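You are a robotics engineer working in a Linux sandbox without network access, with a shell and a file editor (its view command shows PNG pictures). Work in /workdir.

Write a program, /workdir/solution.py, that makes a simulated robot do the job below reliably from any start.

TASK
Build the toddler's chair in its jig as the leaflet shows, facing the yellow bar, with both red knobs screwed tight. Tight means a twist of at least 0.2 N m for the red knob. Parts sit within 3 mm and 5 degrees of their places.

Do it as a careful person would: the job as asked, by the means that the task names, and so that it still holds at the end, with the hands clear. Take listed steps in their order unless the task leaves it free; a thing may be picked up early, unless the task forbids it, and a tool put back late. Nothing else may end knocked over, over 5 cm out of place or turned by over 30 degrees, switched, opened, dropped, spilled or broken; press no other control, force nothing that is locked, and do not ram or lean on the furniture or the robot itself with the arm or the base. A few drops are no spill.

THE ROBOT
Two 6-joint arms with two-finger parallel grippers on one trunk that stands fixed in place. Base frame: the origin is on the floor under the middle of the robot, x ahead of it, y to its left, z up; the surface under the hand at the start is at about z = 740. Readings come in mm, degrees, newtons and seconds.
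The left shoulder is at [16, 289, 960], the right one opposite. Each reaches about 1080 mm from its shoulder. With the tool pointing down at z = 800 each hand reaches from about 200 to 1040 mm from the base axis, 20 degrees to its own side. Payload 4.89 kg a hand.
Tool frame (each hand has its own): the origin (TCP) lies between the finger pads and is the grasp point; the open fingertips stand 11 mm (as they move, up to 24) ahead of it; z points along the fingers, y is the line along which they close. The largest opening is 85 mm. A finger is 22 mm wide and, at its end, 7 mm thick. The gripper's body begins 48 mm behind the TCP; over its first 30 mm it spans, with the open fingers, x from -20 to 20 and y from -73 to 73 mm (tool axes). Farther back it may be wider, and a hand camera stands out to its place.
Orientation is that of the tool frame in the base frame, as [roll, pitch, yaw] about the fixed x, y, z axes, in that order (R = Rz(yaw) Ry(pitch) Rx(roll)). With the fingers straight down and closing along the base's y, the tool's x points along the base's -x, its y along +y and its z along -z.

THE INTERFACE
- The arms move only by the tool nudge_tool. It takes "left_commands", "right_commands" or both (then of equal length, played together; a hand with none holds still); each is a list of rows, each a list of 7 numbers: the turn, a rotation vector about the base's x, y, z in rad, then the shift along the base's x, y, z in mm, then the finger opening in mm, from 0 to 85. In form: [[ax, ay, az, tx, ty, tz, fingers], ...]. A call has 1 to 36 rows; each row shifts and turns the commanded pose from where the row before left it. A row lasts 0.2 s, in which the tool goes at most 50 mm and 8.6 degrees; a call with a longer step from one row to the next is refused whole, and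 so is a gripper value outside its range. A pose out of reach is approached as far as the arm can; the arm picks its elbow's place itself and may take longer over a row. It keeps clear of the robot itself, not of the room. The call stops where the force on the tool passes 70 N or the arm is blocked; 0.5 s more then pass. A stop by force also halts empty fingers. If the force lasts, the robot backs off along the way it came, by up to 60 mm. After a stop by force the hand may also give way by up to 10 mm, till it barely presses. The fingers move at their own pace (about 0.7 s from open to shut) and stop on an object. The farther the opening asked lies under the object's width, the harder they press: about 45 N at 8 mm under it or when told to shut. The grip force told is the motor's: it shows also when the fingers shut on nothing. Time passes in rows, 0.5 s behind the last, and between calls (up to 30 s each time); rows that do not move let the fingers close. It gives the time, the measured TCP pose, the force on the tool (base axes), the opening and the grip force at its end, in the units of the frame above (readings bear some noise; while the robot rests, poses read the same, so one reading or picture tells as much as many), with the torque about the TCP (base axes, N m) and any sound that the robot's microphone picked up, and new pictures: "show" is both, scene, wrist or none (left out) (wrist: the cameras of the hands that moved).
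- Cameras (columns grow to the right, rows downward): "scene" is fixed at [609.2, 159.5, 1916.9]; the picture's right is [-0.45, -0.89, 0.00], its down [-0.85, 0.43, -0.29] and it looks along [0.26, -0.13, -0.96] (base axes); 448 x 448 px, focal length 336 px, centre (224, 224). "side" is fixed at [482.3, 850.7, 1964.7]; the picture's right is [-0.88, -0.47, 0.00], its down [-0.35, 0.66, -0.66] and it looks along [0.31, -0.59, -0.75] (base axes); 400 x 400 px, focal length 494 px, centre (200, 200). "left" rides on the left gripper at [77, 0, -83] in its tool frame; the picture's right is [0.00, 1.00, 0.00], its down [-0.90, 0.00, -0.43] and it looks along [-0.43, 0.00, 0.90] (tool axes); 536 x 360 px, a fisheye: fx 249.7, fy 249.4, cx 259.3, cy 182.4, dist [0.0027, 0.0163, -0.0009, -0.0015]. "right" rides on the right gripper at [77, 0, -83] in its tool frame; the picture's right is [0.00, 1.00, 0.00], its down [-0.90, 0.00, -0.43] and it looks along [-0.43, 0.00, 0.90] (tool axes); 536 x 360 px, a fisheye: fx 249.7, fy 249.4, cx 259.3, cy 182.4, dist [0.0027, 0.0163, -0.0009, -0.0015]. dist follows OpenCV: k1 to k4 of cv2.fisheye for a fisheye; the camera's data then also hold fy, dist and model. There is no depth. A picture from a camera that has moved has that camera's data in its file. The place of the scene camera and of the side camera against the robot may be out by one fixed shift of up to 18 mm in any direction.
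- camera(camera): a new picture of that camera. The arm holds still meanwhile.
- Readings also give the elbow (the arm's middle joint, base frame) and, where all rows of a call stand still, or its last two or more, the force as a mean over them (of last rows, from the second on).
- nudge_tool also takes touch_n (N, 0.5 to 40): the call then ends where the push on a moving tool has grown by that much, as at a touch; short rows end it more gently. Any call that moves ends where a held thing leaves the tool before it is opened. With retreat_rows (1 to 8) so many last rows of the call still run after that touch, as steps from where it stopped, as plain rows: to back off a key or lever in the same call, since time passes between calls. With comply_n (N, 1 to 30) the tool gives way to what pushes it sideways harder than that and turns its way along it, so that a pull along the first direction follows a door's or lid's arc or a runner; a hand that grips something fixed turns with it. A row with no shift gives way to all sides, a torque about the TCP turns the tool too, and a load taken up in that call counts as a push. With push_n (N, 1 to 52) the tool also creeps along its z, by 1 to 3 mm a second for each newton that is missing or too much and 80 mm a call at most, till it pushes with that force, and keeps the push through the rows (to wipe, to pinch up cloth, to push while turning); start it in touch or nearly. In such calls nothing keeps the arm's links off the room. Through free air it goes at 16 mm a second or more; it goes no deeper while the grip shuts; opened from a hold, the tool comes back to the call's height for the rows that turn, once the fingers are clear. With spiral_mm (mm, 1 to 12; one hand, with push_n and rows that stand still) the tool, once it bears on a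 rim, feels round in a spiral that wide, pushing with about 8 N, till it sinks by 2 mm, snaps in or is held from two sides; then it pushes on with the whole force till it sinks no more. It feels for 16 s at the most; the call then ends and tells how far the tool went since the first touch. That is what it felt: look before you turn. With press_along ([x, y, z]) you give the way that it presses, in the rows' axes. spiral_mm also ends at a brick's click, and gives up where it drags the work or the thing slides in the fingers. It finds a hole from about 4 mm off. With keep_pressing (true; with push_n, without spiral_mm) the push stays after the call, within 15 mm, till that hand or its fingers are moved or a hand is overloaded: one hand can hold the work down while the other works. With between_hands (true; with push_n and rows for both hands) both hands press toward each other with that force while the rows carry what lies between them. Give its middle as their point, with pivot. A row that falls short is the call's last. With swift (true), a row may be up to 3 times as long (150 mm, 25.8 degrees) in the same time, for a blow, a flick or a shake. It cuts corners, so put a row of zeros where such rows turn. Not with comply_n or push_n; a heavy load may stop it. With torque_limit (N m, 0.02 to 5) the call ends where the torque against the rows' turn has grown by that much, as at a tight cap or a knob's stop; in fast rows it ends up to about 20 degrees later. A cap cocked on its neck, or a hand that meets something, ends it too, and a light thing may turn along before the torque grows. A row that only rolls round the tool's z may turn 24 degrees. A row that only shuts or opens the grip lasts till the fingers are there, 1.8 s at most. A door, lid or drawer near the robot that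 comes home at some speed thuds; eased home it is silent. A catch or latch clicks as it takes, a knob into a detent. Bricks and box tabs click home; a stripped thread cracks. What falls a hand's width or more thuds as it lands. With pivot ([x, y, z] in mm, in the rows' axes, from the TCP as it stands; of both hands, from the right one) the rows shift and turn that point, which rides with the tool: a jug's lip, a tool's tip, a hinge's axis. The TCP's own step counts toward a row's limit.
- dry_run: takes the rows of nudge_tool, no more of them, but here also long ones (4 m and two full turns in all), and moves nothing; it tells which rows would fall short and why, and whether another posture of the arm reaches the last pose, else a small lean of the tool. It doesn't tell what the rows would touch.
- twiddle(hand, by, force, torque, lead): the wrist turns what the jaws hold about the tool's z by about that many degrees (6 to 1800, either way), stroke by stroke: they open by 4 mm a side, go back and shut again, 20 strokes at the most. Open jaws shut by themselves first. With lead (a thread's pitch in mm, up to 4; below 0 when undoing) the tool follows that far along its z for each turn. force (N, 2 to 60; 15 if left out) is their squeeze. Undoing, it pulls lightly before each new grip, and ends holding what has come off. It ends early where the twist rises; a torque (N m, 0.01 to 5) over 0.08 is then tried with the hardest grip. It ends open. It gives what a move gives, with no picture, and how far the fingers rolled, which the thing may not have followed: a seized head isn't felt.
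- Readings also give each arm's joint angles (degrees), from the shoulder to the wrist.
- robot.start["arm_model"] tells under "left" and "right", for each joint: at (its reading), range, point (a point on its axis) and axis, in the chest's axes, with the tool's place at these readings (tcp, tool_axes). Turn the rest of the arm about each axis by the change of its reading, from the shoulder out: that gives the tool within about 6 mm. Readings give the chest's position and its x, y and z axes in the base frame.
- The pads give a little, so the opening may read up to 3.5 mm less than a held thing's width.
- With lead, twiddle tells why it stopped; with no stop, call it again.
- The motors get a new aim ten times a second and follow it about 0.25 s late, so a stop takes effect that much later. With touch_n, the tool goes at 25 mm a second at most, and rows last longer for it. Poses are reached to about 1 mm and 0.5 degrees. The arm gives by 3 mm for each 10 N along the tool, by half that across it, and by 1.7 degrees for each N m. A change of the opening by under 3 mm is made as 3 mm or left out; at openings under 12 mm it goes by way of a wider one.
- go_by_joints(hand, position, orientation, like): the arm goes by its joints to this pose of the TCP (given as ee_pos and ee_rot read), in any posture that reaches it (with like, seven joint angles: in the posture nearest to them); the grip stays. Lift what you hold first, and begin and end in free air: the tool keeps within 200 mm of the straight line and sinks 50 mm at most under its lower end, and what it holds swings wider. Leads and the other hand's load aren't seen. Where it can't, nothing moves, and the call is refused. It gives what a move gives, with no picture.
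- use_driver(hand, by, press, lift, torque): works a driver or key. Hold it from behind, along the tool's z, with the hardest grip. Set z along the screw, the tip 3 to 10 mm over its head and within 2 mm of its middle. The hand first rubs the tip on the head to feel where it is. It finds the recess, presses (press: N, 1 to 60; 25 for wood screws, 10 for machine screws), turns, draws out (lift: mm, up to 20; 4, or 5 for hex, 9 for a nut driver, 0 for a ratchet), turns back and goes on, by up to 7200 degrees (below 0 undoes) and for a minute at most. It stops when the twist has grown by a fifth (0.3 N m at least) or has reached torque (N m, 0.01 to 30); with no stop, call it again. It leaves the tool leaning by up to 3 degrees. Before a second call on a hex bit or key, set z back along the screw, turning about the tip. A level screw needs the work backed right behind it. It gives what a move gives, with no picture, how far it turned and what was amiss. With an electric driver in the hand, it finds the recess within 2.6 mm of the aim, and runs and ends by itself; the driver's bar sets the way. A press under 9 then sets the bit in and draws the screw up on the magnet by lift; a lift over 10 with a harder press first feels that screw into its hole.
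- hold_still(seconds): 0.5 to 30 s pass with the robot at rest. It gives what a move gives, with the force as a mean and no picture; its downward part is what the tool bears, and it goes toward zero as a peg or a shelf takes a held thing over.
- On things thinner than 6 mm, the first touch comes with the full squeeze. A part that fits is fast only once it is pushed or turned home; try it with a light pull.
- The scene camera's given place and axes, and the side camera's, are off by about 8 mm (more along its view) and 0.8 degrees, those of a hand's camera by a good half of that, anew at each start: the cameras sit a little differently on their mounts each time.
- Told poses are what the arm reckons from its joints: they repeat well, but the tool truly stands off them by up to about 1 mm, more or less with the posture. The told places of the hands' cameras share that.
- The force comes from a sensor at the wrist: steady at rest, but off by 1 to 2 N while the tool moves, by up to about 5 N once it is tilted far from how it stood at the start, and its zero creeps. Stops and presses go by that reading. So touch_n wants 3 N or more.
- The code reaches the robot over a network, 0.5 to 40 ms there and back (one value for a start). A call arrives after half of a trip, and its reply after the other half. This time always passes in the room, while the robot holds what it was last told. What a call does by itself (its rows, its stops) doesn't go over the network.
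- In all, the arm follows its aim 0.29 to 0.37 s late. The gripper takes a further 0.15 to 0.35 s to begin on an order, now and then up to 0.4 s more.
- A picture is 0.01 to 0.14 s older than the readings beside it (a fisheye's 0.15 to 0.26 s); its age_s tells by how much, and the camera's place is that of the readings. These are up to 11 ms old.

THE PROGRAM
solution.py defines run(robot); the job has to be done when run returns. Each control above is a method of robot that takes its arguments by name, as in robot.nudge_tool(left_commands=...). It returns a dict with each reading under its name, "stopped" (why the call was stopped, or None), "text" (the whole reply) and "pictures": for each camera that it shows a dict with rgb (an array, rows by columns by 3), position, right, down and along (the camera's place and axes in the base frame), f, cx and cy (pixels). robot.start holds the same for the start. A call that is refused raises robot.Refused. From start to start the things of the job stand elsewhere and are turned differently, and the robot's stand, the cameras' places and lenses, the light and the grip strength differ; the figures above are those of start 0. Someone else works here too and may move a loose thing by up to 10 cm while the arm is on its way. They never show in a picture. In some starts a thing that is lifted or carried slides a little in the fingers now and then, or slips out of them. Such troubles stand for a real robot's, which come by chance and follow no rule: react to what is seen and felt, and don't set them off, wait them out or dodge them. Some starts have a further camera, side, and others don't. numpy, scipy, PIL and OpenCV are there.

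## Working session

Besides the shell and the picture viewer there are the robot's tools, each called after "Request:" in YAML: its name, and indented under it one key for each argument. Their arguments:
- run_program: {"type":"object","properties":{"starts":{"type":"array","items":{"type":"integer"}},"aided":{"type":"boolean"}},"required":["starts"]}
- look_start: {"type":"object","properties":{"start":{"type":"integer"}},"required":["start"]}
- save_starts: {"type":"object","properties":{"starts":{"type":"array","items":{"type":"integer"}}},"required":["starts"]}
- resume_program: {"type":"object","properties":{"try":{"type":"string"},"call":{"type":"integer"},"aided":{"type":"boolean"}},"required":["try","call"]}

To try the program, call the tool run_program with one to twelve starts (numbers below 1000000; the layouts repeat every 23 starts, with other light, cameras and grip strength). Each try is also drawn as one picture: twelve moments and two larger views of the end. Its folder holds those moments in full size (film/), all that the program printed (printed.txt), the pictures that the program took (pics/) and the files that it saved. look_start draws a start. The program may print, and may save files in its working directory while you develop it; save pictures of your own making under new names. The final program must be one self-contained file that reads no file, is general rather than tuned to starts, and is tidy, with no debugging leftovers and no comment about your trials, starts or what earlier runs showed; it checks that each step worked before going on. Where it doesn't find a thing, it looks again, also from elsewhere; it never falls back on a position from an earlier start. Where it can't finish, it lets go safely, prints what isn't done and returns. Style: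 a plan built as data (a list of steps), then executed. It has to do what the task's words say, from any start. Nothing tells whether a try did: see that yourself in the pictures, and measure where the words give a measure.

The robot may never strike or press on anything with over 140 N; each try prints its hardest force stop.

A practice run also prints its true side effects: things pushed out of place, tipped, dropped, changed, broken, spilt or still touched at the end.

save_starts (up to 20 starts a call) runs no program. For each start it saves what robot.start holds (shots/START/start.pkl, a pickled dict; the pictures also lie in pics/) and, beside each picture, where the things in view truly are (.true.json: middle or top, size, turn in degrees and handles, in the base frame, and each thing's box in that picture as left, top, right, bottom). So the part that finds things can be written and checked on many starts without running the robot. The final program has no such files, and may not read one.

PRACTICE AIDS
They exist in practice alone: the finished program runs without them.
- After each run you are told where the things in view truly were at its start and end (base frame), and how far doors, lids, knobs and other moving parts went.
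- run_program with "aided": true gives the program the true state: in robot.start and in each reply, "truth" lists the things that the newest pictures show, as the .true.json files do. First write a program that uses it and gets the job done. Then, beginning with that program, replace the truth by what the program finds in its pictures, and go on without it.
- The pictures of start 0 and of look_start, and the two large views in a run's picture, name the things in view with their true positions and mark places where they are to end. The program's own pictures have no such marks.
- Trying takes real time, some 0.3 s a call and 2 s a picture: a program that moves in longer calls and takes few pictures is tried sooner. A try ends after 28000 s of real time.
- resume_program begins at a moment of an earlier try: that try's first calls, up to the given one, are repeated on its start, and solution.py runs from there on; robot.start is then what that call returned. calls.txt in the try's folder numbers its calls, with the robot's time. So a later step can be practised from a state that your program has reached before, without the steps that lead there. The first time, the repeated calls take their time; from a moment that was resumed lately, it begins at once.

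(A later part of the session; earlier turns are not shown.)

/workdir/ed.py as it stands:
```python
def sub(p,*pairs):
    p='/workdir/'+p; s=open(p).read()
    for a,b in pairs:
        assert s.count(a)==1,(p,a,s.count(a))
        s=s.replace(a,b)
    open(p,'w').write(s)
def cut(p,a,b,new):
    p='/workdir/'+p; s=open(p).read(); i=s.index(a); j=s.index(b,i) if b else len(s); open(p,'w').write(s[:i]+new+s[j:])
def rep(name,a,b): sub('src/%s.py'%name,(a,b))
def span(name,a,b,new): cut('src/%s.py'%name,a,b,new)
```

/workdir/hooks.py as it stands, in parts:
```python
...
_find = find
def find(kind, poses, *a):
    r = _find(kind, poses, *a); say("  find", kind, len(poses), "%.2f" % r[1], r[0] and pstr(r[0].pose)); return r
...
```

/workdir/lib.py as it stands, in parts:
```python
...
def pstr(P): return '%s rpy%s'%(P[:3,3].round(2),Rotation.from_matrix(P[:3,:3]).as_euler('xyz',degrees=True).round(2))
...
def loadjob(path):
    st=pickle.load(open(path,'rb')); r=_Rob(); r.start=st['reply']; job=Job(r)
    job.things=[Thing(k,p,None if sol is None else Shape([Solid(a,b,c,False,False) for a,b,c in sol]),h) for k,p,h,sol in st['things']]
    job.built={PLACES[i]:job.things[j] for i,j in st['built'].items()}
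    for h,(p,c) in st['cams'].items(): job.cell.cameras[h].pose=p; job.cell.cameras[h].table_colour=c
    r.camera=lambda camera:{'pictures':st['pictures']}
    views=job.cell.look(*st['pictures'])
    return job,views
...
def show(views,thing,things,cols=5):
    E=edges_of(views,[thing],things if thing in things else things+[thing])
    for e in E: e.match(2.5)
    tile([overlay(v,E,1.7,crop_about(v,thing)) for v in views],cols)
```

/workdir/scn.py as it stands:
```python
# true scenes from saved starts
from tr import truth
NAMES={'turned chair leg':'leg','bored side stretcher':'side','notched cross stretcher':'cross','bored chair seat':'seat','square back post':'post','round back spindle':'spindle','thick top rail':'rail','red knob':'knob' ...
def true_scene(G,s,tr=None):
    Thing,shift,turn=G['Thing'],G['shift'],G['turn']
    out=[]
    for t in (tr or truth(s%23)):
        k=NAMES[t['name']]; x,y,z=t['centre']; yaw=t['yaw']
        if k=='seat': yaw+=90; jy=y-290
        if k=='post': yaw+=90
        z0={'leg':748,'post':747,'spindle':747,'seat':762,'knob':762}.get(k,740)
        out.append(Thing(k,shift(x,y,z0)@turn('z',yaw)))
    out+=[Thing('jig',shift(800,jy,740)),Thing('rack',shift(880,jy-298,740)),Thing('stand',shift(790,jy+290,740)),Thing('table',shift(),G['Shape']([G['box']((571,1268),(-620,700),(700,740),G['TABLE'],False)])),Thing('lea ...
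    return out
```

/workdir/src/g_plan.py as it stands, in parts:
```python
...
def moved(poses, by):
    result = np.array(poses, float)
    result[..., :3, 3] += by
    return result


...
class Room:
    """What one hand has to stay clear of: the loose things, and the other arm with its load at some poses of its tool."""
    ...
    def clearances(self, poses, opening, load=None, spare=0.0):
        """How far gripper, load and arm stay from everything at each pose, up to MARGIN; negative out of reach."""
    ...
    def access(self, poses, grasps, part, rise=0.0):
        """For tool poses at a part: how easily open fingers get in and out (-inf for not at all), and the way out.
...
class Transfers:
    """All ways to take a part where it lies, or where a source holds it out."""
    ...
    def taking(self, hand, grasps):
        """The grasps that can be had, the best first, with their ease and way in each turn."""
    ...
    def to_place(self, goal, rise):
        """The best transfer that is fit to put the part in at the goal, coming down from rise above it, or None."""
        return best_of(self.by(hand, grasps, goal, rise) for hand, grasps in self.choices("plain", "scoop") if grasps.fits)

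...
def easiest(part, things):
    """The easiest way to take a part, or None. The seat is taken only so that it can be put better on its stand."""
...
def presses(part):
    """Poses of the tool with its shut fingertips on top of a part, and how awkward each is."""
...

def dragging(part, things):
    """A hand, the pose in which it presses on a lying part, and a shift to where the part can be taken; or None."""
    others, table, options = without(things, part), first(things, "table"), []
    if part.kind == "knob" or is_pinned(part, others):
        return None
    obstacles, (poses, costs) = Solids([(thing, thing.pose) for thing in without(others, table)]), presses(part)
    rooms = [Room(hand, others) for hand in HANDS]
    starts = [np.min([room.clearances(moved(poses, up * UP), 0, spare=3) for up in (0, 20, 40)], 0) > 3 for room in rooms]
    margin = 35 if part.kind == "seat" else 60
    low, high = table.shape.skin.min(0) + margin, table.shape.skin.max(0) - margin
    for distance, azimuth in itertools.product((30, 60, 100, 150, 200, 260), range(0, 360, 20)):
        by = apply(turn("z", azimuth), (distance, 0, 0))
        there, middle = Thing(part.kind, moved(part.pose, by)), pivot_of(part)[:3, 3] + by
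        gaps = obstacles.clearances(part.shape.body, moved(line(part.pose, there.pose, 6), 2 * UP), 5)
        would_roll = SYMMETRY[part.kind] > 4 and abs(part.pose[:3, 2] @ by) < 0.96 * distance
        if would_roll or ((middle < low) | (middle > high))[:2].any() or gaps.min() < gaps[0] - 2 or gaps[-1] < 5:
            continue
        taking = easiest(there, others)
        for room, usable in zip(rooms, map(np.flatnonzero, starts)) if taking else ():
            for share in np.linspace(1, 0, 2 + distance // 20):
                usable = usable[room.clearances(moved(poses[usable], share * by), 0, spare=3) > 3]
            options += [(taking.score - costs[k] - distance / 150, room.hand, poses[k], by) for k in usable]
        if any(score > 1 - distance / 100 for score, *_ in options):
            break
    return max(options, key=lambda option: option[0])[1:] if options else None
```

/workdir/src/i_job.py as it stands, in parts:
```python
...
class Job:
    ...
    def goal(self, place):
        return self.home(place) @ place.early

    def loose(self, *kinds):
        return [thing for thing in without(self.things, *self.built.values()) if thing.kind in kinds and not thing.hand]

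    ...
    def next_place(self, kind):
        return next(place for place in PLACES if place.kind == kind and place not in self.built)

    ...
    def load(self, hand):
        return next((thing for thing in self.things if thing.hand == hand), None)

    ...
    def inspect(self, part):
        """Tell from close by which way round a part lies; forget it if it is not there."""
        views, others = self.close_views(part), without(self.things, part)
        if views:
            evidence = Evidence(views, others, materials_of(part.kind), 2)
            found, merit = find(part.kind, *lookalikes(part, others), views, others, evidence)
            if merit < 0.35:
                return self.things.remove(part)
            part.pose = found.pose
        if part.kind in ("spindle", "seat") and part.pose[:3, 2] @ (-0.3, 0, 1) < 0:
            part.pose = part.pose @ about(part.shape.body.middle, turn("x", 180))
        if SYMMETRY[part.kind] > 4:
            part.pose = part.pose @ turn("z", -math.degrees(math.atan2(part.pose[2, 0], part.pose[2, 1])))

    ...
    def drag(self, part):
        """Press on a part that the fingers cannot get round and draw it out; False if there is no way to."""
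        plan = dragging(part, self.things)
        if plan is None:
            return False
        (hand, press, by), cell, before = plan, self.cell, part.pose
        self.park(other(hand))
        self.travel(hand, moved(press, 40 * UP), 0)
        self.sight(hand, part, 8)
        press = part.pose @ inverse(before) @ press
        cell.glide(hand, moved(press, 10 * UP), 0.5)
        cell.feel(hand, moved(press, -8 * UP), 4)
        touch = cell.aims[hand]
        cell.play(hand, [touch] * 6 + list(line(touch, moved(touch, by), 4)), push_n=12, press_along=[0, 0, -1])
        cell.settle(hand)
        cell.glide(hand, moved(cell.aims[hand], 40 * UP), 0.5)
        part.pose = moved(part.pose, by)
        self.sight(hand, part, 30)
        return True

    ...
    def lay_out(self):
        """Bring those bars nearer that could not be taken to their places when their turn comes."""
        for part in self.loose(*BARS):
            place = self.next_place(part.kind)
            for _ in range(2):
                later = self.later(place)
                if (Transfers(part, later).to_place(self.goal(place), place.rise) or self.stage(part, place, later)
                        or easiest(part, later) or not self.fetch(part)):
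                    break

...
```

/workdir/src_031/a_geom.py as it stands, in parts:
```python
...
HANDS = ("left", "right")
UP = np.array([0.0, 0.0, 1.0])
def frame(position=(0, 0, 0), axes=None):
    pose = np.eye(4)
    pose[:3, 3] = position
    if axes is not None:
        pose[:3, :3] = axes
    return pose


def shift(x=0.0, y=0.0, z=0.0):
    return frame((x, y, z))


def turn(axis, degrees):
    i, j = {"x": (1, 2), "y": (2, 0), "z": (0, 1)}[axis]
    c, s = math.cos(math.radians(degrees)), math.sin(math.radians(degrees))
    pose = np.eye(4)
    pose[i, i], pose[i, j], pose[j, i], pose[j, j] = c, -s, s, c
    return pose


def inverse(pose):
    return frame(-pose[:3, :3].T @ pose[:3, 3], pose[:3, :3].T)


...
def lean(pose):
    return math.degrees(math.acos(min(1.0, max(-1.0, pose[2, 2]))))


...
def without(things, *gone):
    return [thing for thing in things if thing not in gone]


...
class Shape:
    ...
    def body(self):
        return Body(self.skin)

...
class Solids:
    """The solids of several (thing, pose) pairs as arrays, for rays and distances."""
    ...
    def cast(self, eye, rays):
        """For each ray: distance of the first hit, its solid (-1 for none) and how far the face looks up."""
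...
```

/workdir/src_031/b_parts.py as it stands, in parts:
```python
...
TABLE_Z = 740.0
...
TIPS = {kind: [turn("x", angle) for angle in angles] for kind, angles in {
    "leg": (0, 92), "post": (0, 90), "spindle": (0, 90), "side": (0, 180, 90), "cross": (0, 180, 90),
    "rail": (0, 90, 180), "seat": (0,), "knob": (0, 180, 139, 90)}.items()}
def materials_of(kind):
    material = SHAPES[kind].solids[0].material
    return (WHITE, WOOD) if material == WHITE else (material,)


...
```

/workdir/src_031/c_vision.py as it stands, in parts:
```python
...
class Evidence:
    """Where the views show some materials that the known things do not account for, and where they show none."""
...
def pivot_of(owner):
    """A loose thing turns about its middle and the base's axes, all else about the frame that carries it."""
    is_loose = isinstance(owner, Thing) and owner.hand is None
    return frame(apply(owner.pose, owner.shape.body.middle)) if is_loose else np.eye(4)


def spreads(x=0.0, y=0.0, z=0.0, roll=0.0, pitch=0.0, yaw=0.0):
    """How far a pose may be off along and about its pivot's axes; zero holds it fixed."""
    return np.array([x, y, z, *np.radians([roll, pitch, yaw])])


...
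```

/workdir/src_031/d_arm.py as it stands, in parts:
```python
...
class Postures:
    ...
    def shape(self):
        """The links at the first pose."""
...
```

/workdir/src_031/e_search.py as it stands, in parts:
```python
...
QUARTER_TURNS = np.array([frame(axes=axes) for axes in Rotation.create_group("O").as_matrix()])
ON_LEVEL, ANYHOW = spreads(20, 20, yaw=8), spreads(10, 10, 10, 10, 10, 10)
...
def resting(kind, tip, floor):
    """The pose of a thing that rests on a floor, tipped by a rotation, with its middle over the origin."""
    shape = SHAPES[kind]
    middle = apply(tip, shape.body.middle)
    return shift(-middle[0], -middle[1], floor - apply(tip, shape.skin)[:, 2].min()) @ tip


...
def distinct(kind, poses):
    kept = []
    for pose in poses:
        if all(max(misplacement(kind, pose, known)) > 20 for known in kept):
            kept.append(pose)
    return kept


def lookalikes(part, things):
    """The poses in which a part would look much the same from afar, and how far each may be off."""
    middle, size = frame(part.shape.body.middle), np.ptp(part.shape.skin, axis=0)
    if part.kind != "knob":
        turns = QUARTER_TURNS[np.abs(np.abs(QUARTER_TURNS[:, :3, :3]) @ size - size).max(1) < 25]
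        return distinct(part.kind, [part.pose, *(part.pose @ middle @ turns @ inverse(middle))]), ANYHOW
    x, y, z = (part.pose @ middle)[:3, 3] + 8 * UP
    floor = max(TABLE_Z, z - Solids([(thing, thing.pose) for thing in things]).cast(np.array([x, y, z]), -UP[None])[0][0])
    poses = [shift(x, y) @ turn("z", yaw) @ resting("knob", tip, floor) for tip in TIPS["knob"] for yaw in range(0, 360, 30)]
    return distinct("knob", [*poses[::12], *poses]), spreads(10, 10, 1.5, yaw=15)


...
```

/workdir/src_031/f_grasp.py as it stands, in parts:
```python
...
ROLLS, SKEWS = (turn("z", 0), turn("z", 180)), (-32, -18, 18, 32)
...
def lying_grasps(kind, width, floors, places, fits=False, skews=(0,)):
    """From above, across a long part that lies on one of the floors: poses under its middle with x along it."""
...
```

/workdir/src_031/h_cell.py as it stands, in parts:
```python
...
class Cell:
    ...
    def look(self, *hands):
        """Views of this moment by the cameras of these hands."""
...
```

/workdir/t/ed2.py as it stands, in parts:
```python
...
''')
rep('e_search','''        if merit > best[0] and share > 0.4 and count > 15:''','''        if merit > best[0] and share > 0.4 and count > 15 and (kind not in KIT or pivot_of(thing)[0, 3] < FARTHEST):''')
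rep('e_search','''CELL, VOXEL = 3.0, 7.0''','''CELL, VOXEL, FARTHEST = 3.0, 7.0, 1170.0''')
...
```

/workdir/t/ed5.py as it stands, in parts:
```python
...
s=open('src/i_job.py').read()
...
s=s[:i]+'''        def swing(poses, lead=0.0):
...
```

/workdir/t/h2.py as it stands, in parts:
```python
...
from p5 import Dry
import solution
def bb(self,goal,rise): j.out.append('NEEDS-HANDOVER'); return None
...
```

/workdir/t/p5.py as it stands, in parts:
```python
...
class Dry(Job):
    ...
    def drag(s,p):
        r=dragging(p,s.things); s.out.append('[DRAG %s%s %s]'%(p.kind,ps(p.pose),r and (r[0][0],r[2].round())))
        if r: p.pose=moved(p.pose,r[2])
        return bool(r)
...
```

```bash
cd /workdir && cat > /tmp/e1.py <<'EOF'
from ed import *
rep('g_plan','''def dragging(part, things):''','''def dragging(part, things, goal, rise):''')
rep('g_plan','''        taking = easiest(there, others)
''','''        taking = easiest(there, others) or Transfers(there, others).to_place(goal, rise)
''')
rep('i_job','''        plan = dragging(part, self.things)
''','''        place = self.next_place(part.kind)
        plan = dragging(part, self.things, self.goal(place), place.rise)
''')
sub('t/p5.py',('r=dragging(p,s.things);','pl=s.next_place(p.kind); r=dragging(p,s.things,s.goal(pl),pl.rise);'))
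EOF
PYTHONPATH=/workdir python /tmp/e1.py; grep -h "DROP \(spindle\|post\|knob\|rail\|leg\)" -A70 runs/0[23]*/log.txt | grep "DROP\|INSPECTED" | sed -E "s/ +/ /g; s/\[ /[/g; s/ \]/]/g; s/rpy\[[^]]*\]//" | cut -c1-130 | head -90
```

```text
DROP rail from [680.2 -192.4 839.2]  jig [799. 49.]
 INSPECTED side True [688.3 -139.9 741.1]  true [689.0, -139.0, 748.0] tilt 0 err [-1. -1. 1.] lean 1
 INSPECTED rail True [716.7 -154.2 756.5]  true [717.0, -153.0, 773.0] tilt 0 err [-0. -1. 1.] lean 0
DROP leg from [818.2 -99.1 841.2]  jig [799. -1.]
DROP leg from [869.4 -86. 770.9]  jig [799. -1.]
DROP post from [900.7 -97. 910.]  jig [799. -1.]
DROP leg from [776.7 -364. 803.8]  jig [799. 1.]
 INSPECTED leg True [762.7 -378.1 756.8]  true [712.0, -432.0, 753.0] tilt 92 err [-0. -1. 1.] lean 91
DROP knob from [893.2 -194.5 1052.5]  jig [799. -0.]
 INSPECTED knob True [1019.2 -354.1 752.3]  true [1007.0, -351.0, 753.0] tilt 86 err [-0. -1. -1.] lean 90
DROP leg from [740.8 22.2 785.1]  jig [800. 50.]
 INSPECTED leg True [845.1 -71.5 782.3]  true [833.0, 3.0, 779.0] tilt 92 err [0. -1. 1.] lean 92
DROP spindle from [885.2 -9.6 961.7]  jig [800. 50.]
 INSPECTED spindle False [1195.9 379.2 813.5]  true [878.0, 88.0, 905.0] tilt 89 err [345. 213. -126.] lean 112
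DROP post from [899.6 -45.5 892.6]  jig [799. 50.]
DROP post from [846.2 -215. 797.]  jig [799. -48.]
 INSPECTED post True [784.1 -230.7 750.]  true [798.0, -337.0, 751.0] tilt 90 err [0. 2. -0.] lean 89
DROP leg from [728.9 84.7 779.8]  jig [800. -1.]
DROP rail from [1057. 72.5 788.1]  jig [798. 50.]
 INSPECTED rail True [1093.4 19.5 752.6]  true [1084.0, 32.0, 752.0] tilt 90 err [-2. 0. 1.] lean 89
DROP leg from [727.8 -35. 780.6]  jig [798. 50.]
DROP post from [898.2 -45. 949.8]  jig [798. 50.]
 INSPECTED post True [912.9 -167.7 777.1]  true [810.0, -146.0, 772.0] tilt 93 err [-0. 1. 0.] lean 92
DROP leg from [864.3 147.8 782.6]  jig [798. 99.]
 INSPECTED leg True [1056.3 78.8 755.8]  true [1046.0, 153.0, 753.0] tilt 92 err [-0. -0. 0.] lean 91
DROP rail from [631.8 72.7 808.4]  jig [799. 51.]
DROP spindle from [846.3 -252.7 836.7]  jig [799. 51.]
 INSPECTED spindle True [1256.4 77.1 747.2]  true [900.0, 50.0, 971.0] tilt 0 err [337. 115. -217.] lean 85
DROP rail from [792.9 154.6 801.8]  jig [799. 151.]
 INSPECTED rail True [897.5 152.3 767.3]  true [898.0, 152.0, 783.0] tilt 4 err [0. -0. 1.] lean 2
DROP leg from [822. -167. 794.3]  jig [799. 151.]
 INSPECTED leg True [845.4 -218. 753.7]  true [821.0, -199.0, 822.0] tilt 26 err [-1. -1. -0.] lean 24
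DROP rail from [967.8 307.6 790.2]  jig [799. 2.]
 INSPECTED rail True [968.8 307.3 740.5]  true [967.0, 306.0, 757.0] tilt 0 err [1. 1. 1.] lean 1
DROP spindle from [882.6 -58.1 961.5]  jig [799. 49.]
 INSPECTED spindle True [867.9 -300.2 770.4]  true [874.0, -210.0, 772.0] tilt 91 err [-0. -0. 0.] lean 88
DROP knob from [837.6 -19.1 1012.2]  jig [799. 49.]
 INSPECTED knob True [878.6 -78.8 777.4]  true [869.0, -80.0, 770.0] tilt 107 err [1. -0. -2.] lean 138
DROP spindle from [862.2 -309.7 816.4]  jig [799. -1.]
 INSPECTED spindle True [852.8 -317.7 766.]  true [778.0, -268.0, 777.0] tilt 83 err [0. -1. 0.] lean 82
DROP spindle from [894.7 17. 933.3]  jig [800. 51.]
 INSPECTED spindle True [1030.1 90.9 751.7]  true [981.0, 12.0, 749.0] tilt 91 err [1. 3. 2.] lean 90
DROP knob from [814.9 -182.2 919.1]  jig [799. 49.]
DROP post from [901.5 53.3 910.2]  jig [800. 150.]
DROP leg from [755. -103.9 789.4]  jig [801. 50.]
 INSPECTED leg True [695. -198.4 754.3]  true [716.0, -127.0, 768.0] tilt 79 err [1. -1. 1.] lean 78
DROP leg from [870.2 134.2 780.1]  jig [800. 49.]
 INSPECTED cross True [600. 102.7 741.2]  true [599.0, 103.0, 748.0] tilt 0 err [1. -0. 1.] lean 0
DROP spindle from [885. -57.7 962.]  jig [800. 49.]
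 INSPECTED spindle True [872.2 -71.9 772.9]  true [866.0, -161.0, 771.0] tilt 91 err [0. -1. 1.] lean 90
DROP post from [900.3 55. 909.6]  jig [800. 151.]
DROP rail from [701.7 -19. 944.2]  jig [799. 1.]
 INSPECTED cross True [660.8 -3.4 751.2]  true [668.0, -5.0, 752.0] tilt 90 err [1. 1. -0.] lean 87
 INSPECTED rail True [772.3 37.7 846.2]  true [772.0, 37.0, 829.0] tilt 180 err [0. 1. 0.] lean 179
```

```bash
cd /workdir && export PYTHONPATH=$PYTHONPATH:/workdir/t && sed -i 's/^import solution//' t/h2.py && (timeout 560 ./py t/h2.py spindle 11 200 > /tmp/sp.txt 2>&1 & timeout 560 ./py t/h2.py post 12 200 > /tmp/po.txt 2>&1; wait); for f in sp po; do wc -l < /tmp/$f.txt; grep "FAIL\|HAND" /tmp/$f.txt | cut -c1-150; done
```

```text
185
spindle 1 [1102.  -69.  749.] -111 FAIL ['NEEDS-HANDOVER', '[DRAG spindle(1102,-18,-111) None]'] 25
spindle 1 [919. -40. 749.] 33 ok right ['NEEDS-HANDOVER', '[DRAG spindle(919,-40,32) None]', '[post(916,-168,0)>r(633,-138,-138)]', 'NEEDS-HANDOVER', 
spindle 1 [936.   2. 749.] 57 FAIL ['NEEDS-HANDOVER', '[DRAG spindle(936,2,57) None]'] 21
spindle 0 [ 970. -200.  740.] -163 ok right ['NEEDS-HANDOVER', '[DRAG spindle(969,-200,-163) None]', '[post(916,-168,0)>r(633,-138,-138)]'] 11
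spindle 0 [ 936. -114.  740.] -167 ok right ['NEEDS-HANDOVER', '[DRAG spindle(935,-113,-166) None]', '[post(916,-168,0)>r(633,-138,-138)]', 'NEEDS-HAN
spindle 1 [ 924. -135.  749.] 126 ok right ['NEEDS-HANDOVER', '[DRAG spindle(923,-134,125) None]', '[post(916,-168,0)>r(633,-138,-138)]', 'NEEDS-HANDO
200
post 0 [948. -14. 740.] -53 FAIL ['NEEDS-HANDOVER', '[DRAG post(947,36,-52) None]'] 38
post 0 [933. -28. 740.] -2 FAIL ['NEEDS-HANDOVER', '[DRAG post(933,-27,-1) None]'] 35
post 1 [ 958. -104.  751.] 149 ok left ['NEEDS-HANDOVER', "[DRAG post(957,-3,148) ('l', array([ -5., -30.,   0.]))]", '[post(952,-33,148)>r(738,-216,-
post 1 [954. 143. 751.] -9 ok right ['NEEDS-HANDOVER', "[DRAG post(953,142,-9) ('l', array([17., 98.,  0.]))]", '[post(971,241,-9)>l/(633,-138,29)]'] 
post 0 [946.  16. 740.] 180 ok left ['NEEDS-HANDOVER', "[DRAG post(945,15,179) ('l', array([17., 98.,  0.]))]"] 28
post 0 [955.  -5. 740.] -17 ok right ['NEEDS-HANDOVER', "[DRAG post(954,-55,-17) ('r', array([ 10., -59.,   0.]))]"] 37
post 0 [955.  20. 740.] -42 FAIL ['NEEDS-HANDOVER', '[DRAG post(955,69,-41) None]'] 15
post 0 [983. -26. 740.] 105 ok right ['NEEDS-HANDOVER', "[DRAG post(983,24,105) ('r', array([-17., -98.,   0.]))]", '[post(966,-74,105)>r(653,-103,29)
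post 0 [964.  -8. 740.] 172 FAIL ['NEEDS-HANDOVER', '[DRAG post(963,41,171) None]'] 21
post 1 [843. 169. 751.] -78 ok left ['NEEDS-HANDOVER', "[DRAG post(843,169,-78) ('l', array([ 5., 30.,  0.]))]"] 13
```

```bash
cd /workdir && cat > t/d2.py <<'EOF'
from lib import *
job,_=loadjob('runs/031_start62/look0481.pkl'); things=job.things
part=job.loose('spindle')[0]; print(pstr(part.pose))
others=without(things,part)
floors=[shift(17.6/2,0,90)@turn('y',-90)@r for r in ROLLS]
for h in HANDS:
  room=Room(h,others)
  for sk in (0,-18,18,-32,32,-45,45,-58,58):
    for x in (0,28,55,70,-28,-55,-70):
      g=lying_grasps('spindle',17.6,floors,(x,),skews=(sk,))
      ease,_=room.access(part.pose@g.entries,g,part)
      if np.isfinite(ease).any():
        T=Transfers(part,things); print(h,sk,x,ease.max().round(1),len(T.taking(h,g)[0]))
poses,costs=presses(part)
for h in HANDS:
    room=Room(h,others); ok=np.min([room.clearances(moved(poses,up*UP),0,spare=3) for up in (0,20,40)],0)>3
    print(h,ok.sum(),len(poses),[ (p[:3,3]+24*p[:3,2]).round() for p in poses[ok][::10]])
EOF
./py t/d2.py
```

```text
[1029.08   89.29  751.67] rpy[ 90.68   0.   -31.69]
left 1 1108 [array([1013.,   64.,  768.])]
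right 0 1108 []
```

```bash
cd /workdir && grep -n "DROP knob" -A400 runs/031_start59/log.txt | grep -v "confirm\|  #" | sed -E "s/cams.*//; s/ +/ /g; s/\[ /[/g; s/ \]/]/g" | cut -c1-170 | awk '/look0|look1/{l=l" "$2; next} {if(l)print l; l=""; print}' | cut -c1-170 | head -60
```

```text
1192:DROP knob from [837.6 -19.1 1012.2] rpy[-0.1 0.3 10.2] jig [799. 49.]
1194-MISHAP the part slipped out of the fingers
1195-STEP clear the hands call 873 real 3530 cpu 1164 
1198-STEP look over the table call 876 real 3533 cpu 1164 
 look0878 look0880 look0882 look0884 look0886 look0889 look0891 look0893 look0895 look0897
1224- find knob 1 0.48 [865.6 -82.8 762.] rpy[0. 0. 3.8]
1225- find knob 27 0.66 [861. -74.7 769.2] rpy[96.2 6.8 56.4]
1226- search knob [861. -74.7 769.2] rpy[96.2 6.8 56.4] true [869.0, -80.0, 770.0] tilt 107 err [2. -2. -2.] lean 96
 look0900 look0903 look0905
1235- find knob 20 0.57 [878.6 -78.8 777.4] rpy[139. 0. -80.6]
1236- INSPECTED knob True [878.6 -78.8 777.4] rpy[139. 0. -80.6] true [869.0, -80.0, 770.0] tilt 107 err [1. -0. -2.] lean 138
1237-STEP lay out the bars call 906 real 3583 cpu 1183 
1238-STEP fit a knob call 906 real 3583 cpu 1183 
1239- take knob right plain score 5.8 [783.2 -383.5 762.] rpy[0. 0. -0.] way [-0.84 -0.22 0.5] goal [899.6 145.2 1086.] rpy[0. 0. 15.]
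 look0909
1243- sight knob 0.78 [2.3 1.4 0.] true [784.0, -382.0, 774.0] tilt 0 err [1. -0. 0.] lean 0
 look0911
1246- sight knob 0.72 [1. 0. 0.] true [784.0, -382.0, 774.0] tilt 0 err [3. -0. 0.] lean 0
1254- watching
 look0920
1256- gauge knob 0.72 vs home [-6.6 -4.1 20.3] rpy[0.2 0.1 14.9] hold [18.2 -0.3 16.] rpy[155.9 -56.8 -151.8]
 look0923
1259- gauge knob 0.69 vs home [-0.5 0.9 20.1] rpy[-0.1 -0.2 15.] hold [18.5 0.2 15.6] rpy[155.9 -56.8 -151.8]
 look0931
1267- gauge knob 0.76 vs home [2.4 1.1 6.2] rpy[0. 0.3 15.] hold [17.5 -0.4 17.2] rpy[155.9 -56.8 -151.8]
1268- insert False
 look0933
1270- gauge knob 0.77 vs home [2.4 1. 6.2] rpy[0. 0.3 15.] hold [17.6 -0.4 17.1] rpy[155.9 -56.8 -151.8]
 look0936
1273- gauge knob 0.76 vs home [-0.1 0.3 7.7] rpy[0.1 0.4 15.] hold [17.4 -0.5 17.] rpy[155.9 -56.8 -151.8]
 look0940
1277- gauge knob 0.77 vs home [0. 0.4 -0.1] rpy[0. -0.5 15.] hold [17.8 -0.3 17.] rpy[155.9 -56.8 -151.8]
1278- insert True
 look0944
1282- is_at True 0.82/139 [0.5 0. 0.4] rpy[0. 0.2 -0.]
1283-STEP fit a knob call 944 real 3668 cpu 1192 
1284- take knob right skewed score 2.1 [878.6 -78.8 777.4] rpy[139. 0. -80.6] way [0. 0. 1.] goal [654.2 -102. 763.8] rpy[143. -19.1 -113.5]
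 look0950
1291- sight knob 0.36 [-1.7 -0.4 0.] true [869.0, -80.0, 770.0] tilt 107 err [-0. -0. -2.] lean 138
 look0952
1294- sight knob 0.30 [0.2 -0.2 0.] true [869.0, -80.0, 770.0] tilt 107 err [0. -1. -2.] lean 138
1295-MISHAP the knob is not where it was
1296-STEP clear the hands call 952 real 3700 cpu 1213 
1299-STEP look over the table call 955 real 3703 cpu 1213 
 look0957 look0959 look0961 look0963 look0965 look0968 look0970 look0972 look0974 look0976
1325- find knob 1 0.51 [866.3 -84.8 762.] rpy[0. 0. 0.]
1326- find knob 28 0.63 [869.7 -81.8 754.5] rpy[3.7 -5.5 -145.4]
1327- search knob [869.7 -81.8 754.5] rpy[3.7 -5.5 -145.4] true [869.0, -80.0, 770.0] tilt 107 err [1. -1. -3.] lean 6
 look0979 look0982 look0984
1336- find knob 20 0.00 None
1337- INSPECTED knob False [869.7 -81.8 754.5] rpy[3.7 -5.5 -145.4] true [869.0, -80.0, 770.0] tilt 107 err [1. -1. -3.] lean 6
 look0987 look0989 look0991 look0993 look0995 look0998 look1000 look1002 look1004 look1006
1362- find knob 1 0.00 None
1363- find knob 25 0.62 [879. -83.8 776.5] rpy[130.2 0. -88.7]
1364- search knob [879. -83.8 776.5] rpy[130.2 0. -88.7] true [869.0, -80.0, 770.0] tilt 107 err [0. -4. -2.] lean 130
 look1009 look1011 look1014
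1373- find knob 20 0.00 None
1374- INSPECTED knob False [879. -83.8 776.5] rpy[130.2 0. -88.7] true [869.0, -80.0, 770.0] tilt 107 err [0. -4. -2.] lean 130
1375-STEP lay out the bars call 1015 real 3806 cpu 1254 
1376-STEP fit a knob call 1015 real 3806 cpu 1254 
```

```bash
cd /workdir && grep -B12 "INSPECTED knob" runs/0*/log.txt | grep "look\|INSPE" | sed -E "s/ +/ /g; s/\[ /[/g; s/ \]/]/g; s/rpy\[[^]]*\]//; s/runs.//; s/.log.txt//" | cut -c1-150 | head -60; sed -n '/^def merit_of/,/^def /p;/^def support/,/^def /p;/^def relocate/,/^def /p' src/c_vision.py
```

```text
023_start102- INSPECTED side True [887.5 -371.1 778.]  true [890.0, -370.0, 785.0] tilt 16 err [-0. -1. 1.] lean 16
023_start102- look0112 ('right',)
023_start102- look0114 ('right',)
023_start102- look0117 ('right',)
023_start102: INSPECTED knob True [848.7 -416.9 763.1]  true [850.0, -417.0, 774.0] tilt 0 err [-1. 0. 2.] lean 0
023_start102- look0233 ('right',)
023_start102- INSPECTED side True [889.6 -364.3 766.]  true [890.0, -364.0, 774.0] tilt 4 err [0. -0. -0.] lean 4
023_start102- look0236 ('right',)
023_start102- look0238 ('right',)
023_start102- look0240 ('right',)
023_start102: INSPECTED knob True [833.5 -410.1 762.5]  true [833.0, -410.0, 774.0] tilt 0 err [0. -0. 1.] lean 0
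023_start102- INSPECTED spindle True [897.2 -468.5 770.1]  true [899.0, -378.0, 771.0] tilt 91 err [-1. -0. 0.] lean 89
023_start102- look0344 ('right',)
023_start102- look0347 ('right',)
023_start102- look0350 ('right',)
023_start102: INSPECTED knob True [824.9 -409. 763.]  true [825.0, -409.0, 774.0] tilt 0 err [-0. 0. 2.] lean 0
023_start103- look0564 ('right',)
023_start103- look0566 ('right',)
023_start103- look0568 ('right',)
023_start103: INSPECTED knob True [1019.2 -354.1 752.3]  true [1007.0, -351.0, 753.0] tilt 86 err [-0. -1. -1.] lean 90
023_start103- look0621 ('right',)
023_start103- look0624 ('right',)
023_start103- look0626 ('right',)
023_start103: INSPECTED knob True [900.4 -95.2 1079.7]  true [900.0, -95.0, 1092.0] tilt 0 err [0. -0. 0.] lean 0
026_start39- look0464 ('right',)
026_start39- look0466 ('right',)
026_start39- look0468 ('right',)
026_start39: INSPECTED knob True [857.8 -296.9 776.1]  true [856.0, -286.0, 775.0] tilt 90 err [-0. 1. 1.] lean 90
031_start59- look0900 ('right',)
031_start59- look0903 ('right',)
031_start59- look0905 ('right',)
031_start59: INSPECTED knob True [878.6 -78.8 777.4]  true [869.0, -80.0, 770.0] tilt 107 err [1. -0. -2.] lean 138
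031_start59- look0979 ('right',)
031_start59- look0982 ('right',)
031_start59- look0984 ('right',)
031_start59: INSPECTED knob False [869.7 -81.8 754.5]  true [869.0, -80.0, 770.0] tilt 107 err [1. -1. -3.] lean 6
031_start59- look1009 ('right',)
031_start59- look1011 ('right',)
031_start59- look1014 ('right',)
031_start59: INSPECTED knob False [879. -83.8 776.5]  true [869.0, -80.0, 770.0] tilt 107 err [0. -4. -2.] lean 130
031_start59- look1040 ('right',)
031_start59- look1043 ('right',)
031_start59- look1045 ('right',)
031_start59: INSPECTED knob False [880.2 -80.1 768.5]  true [869.0, -80.0, 770.0] tilt 107 err [-1. -2. -4.] lean 99
031_start59- look1070 ('right',)
031_start59- look1074 ('right',)
031_start59- look1077 ('right',)
031_start59: INSPECTED knob True [878. -80.4 777.5]  true [869.0, -80.0, 770.0] tilt 107 err [1. 1. -2.] lean 139
031_start59- look1110 ('right',)
031_start59- look1113 ('right',)
031_start59- look1115 ('right',)
031_start59: INSPECTED knob False [878.3 -81.9 777.5]  true [869.0, -80.0, 770.0] tilt 107 err [0. -3. -1.] lean 134
031_start59- look1140 ('right',)
031_start59- look1143 ('right',)
031_start59- look1145 ('right',)
031_start59: INSPECTED knob True [866.3 -70.7 776.8]  true [869.0, -80.0, 770.0] tilt 107 err [1. 2. -3.] lean 139
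031_start59- look1176 ('right',)
031_start59- look1178 ('right',)
031_start59- look1181 ('right',)
031_start59: INSPECTED knob False [878.3 -78.1 774.3]  true [869.0, -80.0, 770.0] tilt 107 err [-0. -3. -2.] lean 120
def support(edges, thing):
    """The share of a thing's edge samples that the pictures confirm, and their number."""
    confirmed = np.concatenate([e.confirmed() for e in edges if e.thing is thing] + [[]])
    return confirmed.sum() / (len(confirmed) + 3), len(confirmed)


def merit_of(edges, thing, evidence):
def merit_of(edges, thing, evidence):
    """How well a fitted thing is borne out: by all its edges, by those across its length and by the colour inside."""
    share, (gain, area) = support(edges, thing)[0], evidence.gain(thing)
    ends = np.concatenate([e.confirmed()[e.at_end] for e in edges if e.thing is thing] + [[]])
    return 0.5 * share + 0.2 * ends.sum() / (len(ends) + 8) + 0.3 * gain / (area + 100)


def pivot_of(owner):
def relocate(views, thing, things, spread, steps):
    """Fit a thing from its pose, or from a better one that lies some steps or some way along its length off.

    Returns the share of its edges that the views confirm.
    """
    evidence = Evidence(views, without(things, thing), materials_of(thing.kind), 2)

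    def attempt(pose, handicap):
        thing.pose = pose
        edges = fit(views, [thing], {thing: spread}, things)
        return merit_of(edges, thing, evidence) - handicap, support(edges, thing)[0], thing.pose

    swept = sweep(views, thing, things, evidence, steps)
    best = max(attempt(thing.pose, 0), *(attempt(pose, 0.02) for pose in swept), key=lambda result: result[0])
    can_slide = thing.hand or abs(thing.pose[2, :3] @ thing.shape.axis) < 0.5
    count = 0 if not can_slide else 12 if thing.kind in BARS else 2 if thing.kind in PEGS else 0
    along = [attempt(best[2] @ frame(7.5 * k * thing.shape.axis), 0.05) for k in range(-count, count + 1) if k]
    _, share, thing.pose = max([best, *along], key=lambda result: result[0])
    return share


def grid(extent, step):
```

```bash
cd /workdir && cat > t/k9.py <<'EOF'
from lib import *
def load3(run,ns):
    fs=[f'runs/{run}/look{n:04d}.pkl' for n in ns]
    job,_=loadjob(fs[-1]); views=[]
    for f in fs:
        st=pickle.load(open(f,'rb')); job.cell.reply=st['reply']; job.cell.robot.camera=lambda camera:{'pictures':st['pictures']}
        views+=job.cell.look(*st['pictures'])
    return job,views
cases=[('031_start59',(900,903,905),(869,-80,770),107),('031_start59',(979,982,984),(869,-80,770),107),('031_start59',(1009,1011,1014),(869,-80,770),107),('031_start59',(1040,1043,1045),(869,-80,770),107),
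('026_start39',(464,466,468),(856,-286,775),90),('023_start103',(564,566,568),(1007,-351,753),86),('023_start103',(621,624,626),(900,-95,1092),0),('023_start102',(112,114,117),(850,-417,774),0),('023_start102',(344,347,350),(825,-409,774),0)]
if __name__=='__main__':
  for n,(run,ns,c,tilt) in enumerate(cases):
    job,views=load3(run,ns); part=min(job.loose('knob'),key=lambda k:np.linalg.norm(k.pose[:3,3]-c)); others=without(job.things,part)
    ev=Evidence(views,others,materials_of('knob'),2)
    f,m=find('knob',*lookalikes(part,others),views,others,ev)
    mid=frame(part.shape.body.middle)
    poses=distinct('knob',[part.pose,*(part.pose@mid@QUARTER_TURNS@inverse(mid))])
    g,m2=find('knob',poses,ANYHOW,views,others,ev)
    s=lambda t:t and '%s lean %d az %d'%((pivot_of(t)[:3,3]-c).round(),lean(t.pose),math.degrees(math.atan2(t.pose[1,2],t.pose[0,2])))
    print(run,tilt,'search',s(part),'| rest %.2f'%m,s(f),'| free %.2f'%m2,s(g),flush=True)
    if n==0: show(views,g,others,3)
EOF
./py t/k9.py
```

```text
031_start59 107 search [ 2. -2. -2.] lean 96 az -34 | rest 0.57 [ 1. -0. -2.] lean 138 az -170 | free 0.68 [ 1. -2.  0.] lean 80 az -112
031_start59 107 search [ 1. -1. -3.] lean 6 az 68 | rest 0.00 None | free 0.63 [-0. -0. -1.] lean 99 az -153
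031_start59 107 search [ 0. -4. -2.] lean 130 az -178 | rest 0.00 None | free 0.69 [ 0.  1. -1.] lean 106 az -172
031_start59 107 search [-1. -2. -4.] lean 99 az -168 | rest 0.00 None | free 0.69 [ 1. -2.  1.] lean 89 az -88
026_start39 90 search [-2.  0.  3.] lean 22 az 179 | rest 0.77 [-0.  1.  1.] lean 90 az 98 | free 0.78 [-0.  1.  1.] lean 90 az 97
023_start103 86 search [ 1. -3.  2.] lean 80 az -67 | rest 0.82 [-0. -1. -1.] lean 90 az 168 | free 0.71 [ 0. -0. -1.] lean 94 az -161
023_start103 0 search [-0. -1.  1.] lean 5 az -125 | rest 0.81 [ 0. -0.  0.] lean 0 az 0 | free 0.84 [ 0. -0. -0.] lean 7 az -147
023_start102 0 search [-1. -1.  0.] lean 7 az 112 | rest 0.68 [-1.  0.  2.] lean 0 az 0 | free 0.73 [-1.  0.  2.] lean 10 az 160
023_start102 0 search [-2. -0.  0.] lean 76 az -177 | rest 0.83 [-0.  0.  2.] lean 0 az 0 | free 0.84 [-0.  0.  2.] lean 2 az -170
```

View /workdir/v/a.png

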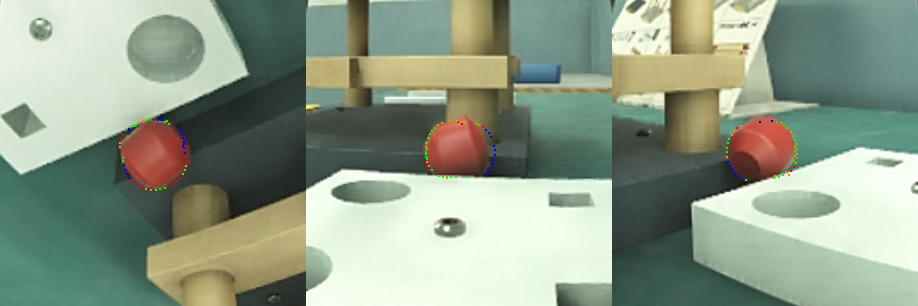

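```bash
cd /workdir && cat > /tmp/e1.py <<'EOF'
from ed import *
span('e_search','def lookalikes','def find(','''def lookalikes(part):
    """The poses in which a part would look much the same from afar."""
    middle, size = frame(part.shape.body.middle), np.ptp(part.shape.skin, axis=0)
    turns = QUARTER_TURNS[np.abs(np.abs(QUARTER_TURNS[:, :3, :3]) @ size - size).max(1) < 25]
    if part.kind == "knob":
        turns = [*turns, *turn("x", 45) @ turns, *turn("y", 45) @ turns, *turn("z", 45) @ turns]
    return distinct(part.kind, [part.pose, *(part.pose @ middle @ turns @ inverse(middle))])


def knob_rests(knob, things):
    """The poses in which a knob can rest on what is under it."""
    middle = pivot_of(knob)[:3, 3] + 8 * UP
    floor = max(TABLE_Z, middle[2] - Solids([(thing, thing.pose) for thing in things]).cast(middle, -UP[None])[0][0])
    poses = [shift(*middle[:2]) @ turn("z", yaw) @ resting("knob", tip, floor)
             for tip in TIPS["knob"] for yaw in range(0, 360, 30)]
    return distinct("knob", [*poses[::12], *poses])


''')
rep('i_job','''            found, merit = find(part.kind, *lookalikes(part, others), views, others, evidence)
''','''            found, merit = find(part.kind, lookalikes(part), ANYHOW, views, others, evidence)
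            if part.kind == "knob":
                rested = find("knob", knob_rests(part, others), spreads(10, 10, 1.5, yaw=15), views, others, evidence)
                found, merit = rested if rested[1] > merit - 0.08 else (found, merit)
''')
sub('t/k9.py',("*lookalikes(part,others)","knob_rests(part,others),spreads(10, 10, 1.5, yaw=15)"),("g,m2=find('knob',poses","print(len(lookalikes(part)),end=' '); g,m2=find('knob',lookalikes(part)"))
EOF
PYTHONPATH=/workdir python /tmp/e1.py; ./py t/k9.py
```

```text
18 031_start59 107 search [ 2. -2. -2.] lean 96 az -34 | rest 0.57 [ 1. -0. -2.] lean 138 az -170 | free 0.74 [ 1. -2.  1.] lean 83 az -86
18 031_start59 107 search [ 1. -1. -3.] lean 6 az 68 | rest 0.00 None | free 0.63 [-0. -0. -1.] lean 99 az -153
18 031_start59 107 search [ 0. -4. -2.] lean 130 az -178 | rest 0.00 None | free 0.69 [ 0.  1. -1.] lean 106 az -172
18 031_start59 107 search [-1. -2. -4.] lean 99 az -168 | rest 0.00 None | free 0.69 [ 1. -2.  1.] lean 89 az -88
18 026_start39 90 search [-2.  0.  3.] lean 22 az 179 | rest 0.77 [-0.  1.  1.] lean 90 az 98 | free 0.78 [-0.  1.  1.] lean 90 az 97
18 023_start103 86 search [ 1. -3.  2.] lean 80 az -67 | rest 0.82 [-0. -1. -1.] lean 90 az 168 | free 0.81 [ 0. -1. -1.] lean 91 az 167
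18 023_start103 0 search [-0. -1.  1.] lean 5 az -125 | rest 0.81 [ 0. -0.  0.] lean 0 az 0 | free 0.84 [ 0. -0. -0.] lean 7 az -147
18 023_start102 0 search [-1. -1.  0.] lean 7 az 112 | rest 0.68 [-1.  0.  2.] lean 0 az 0 | free 0.73 [-1.  0.  2.] lean 10 az 160
18 023_start102 0 search [-2. -0.  0.] lean 76 az -177 | rest 0.83 [-0.  0.  2.] lean 0 az 0 | free 0.84 [-0.  0.  2.] lean 2 az -170
```

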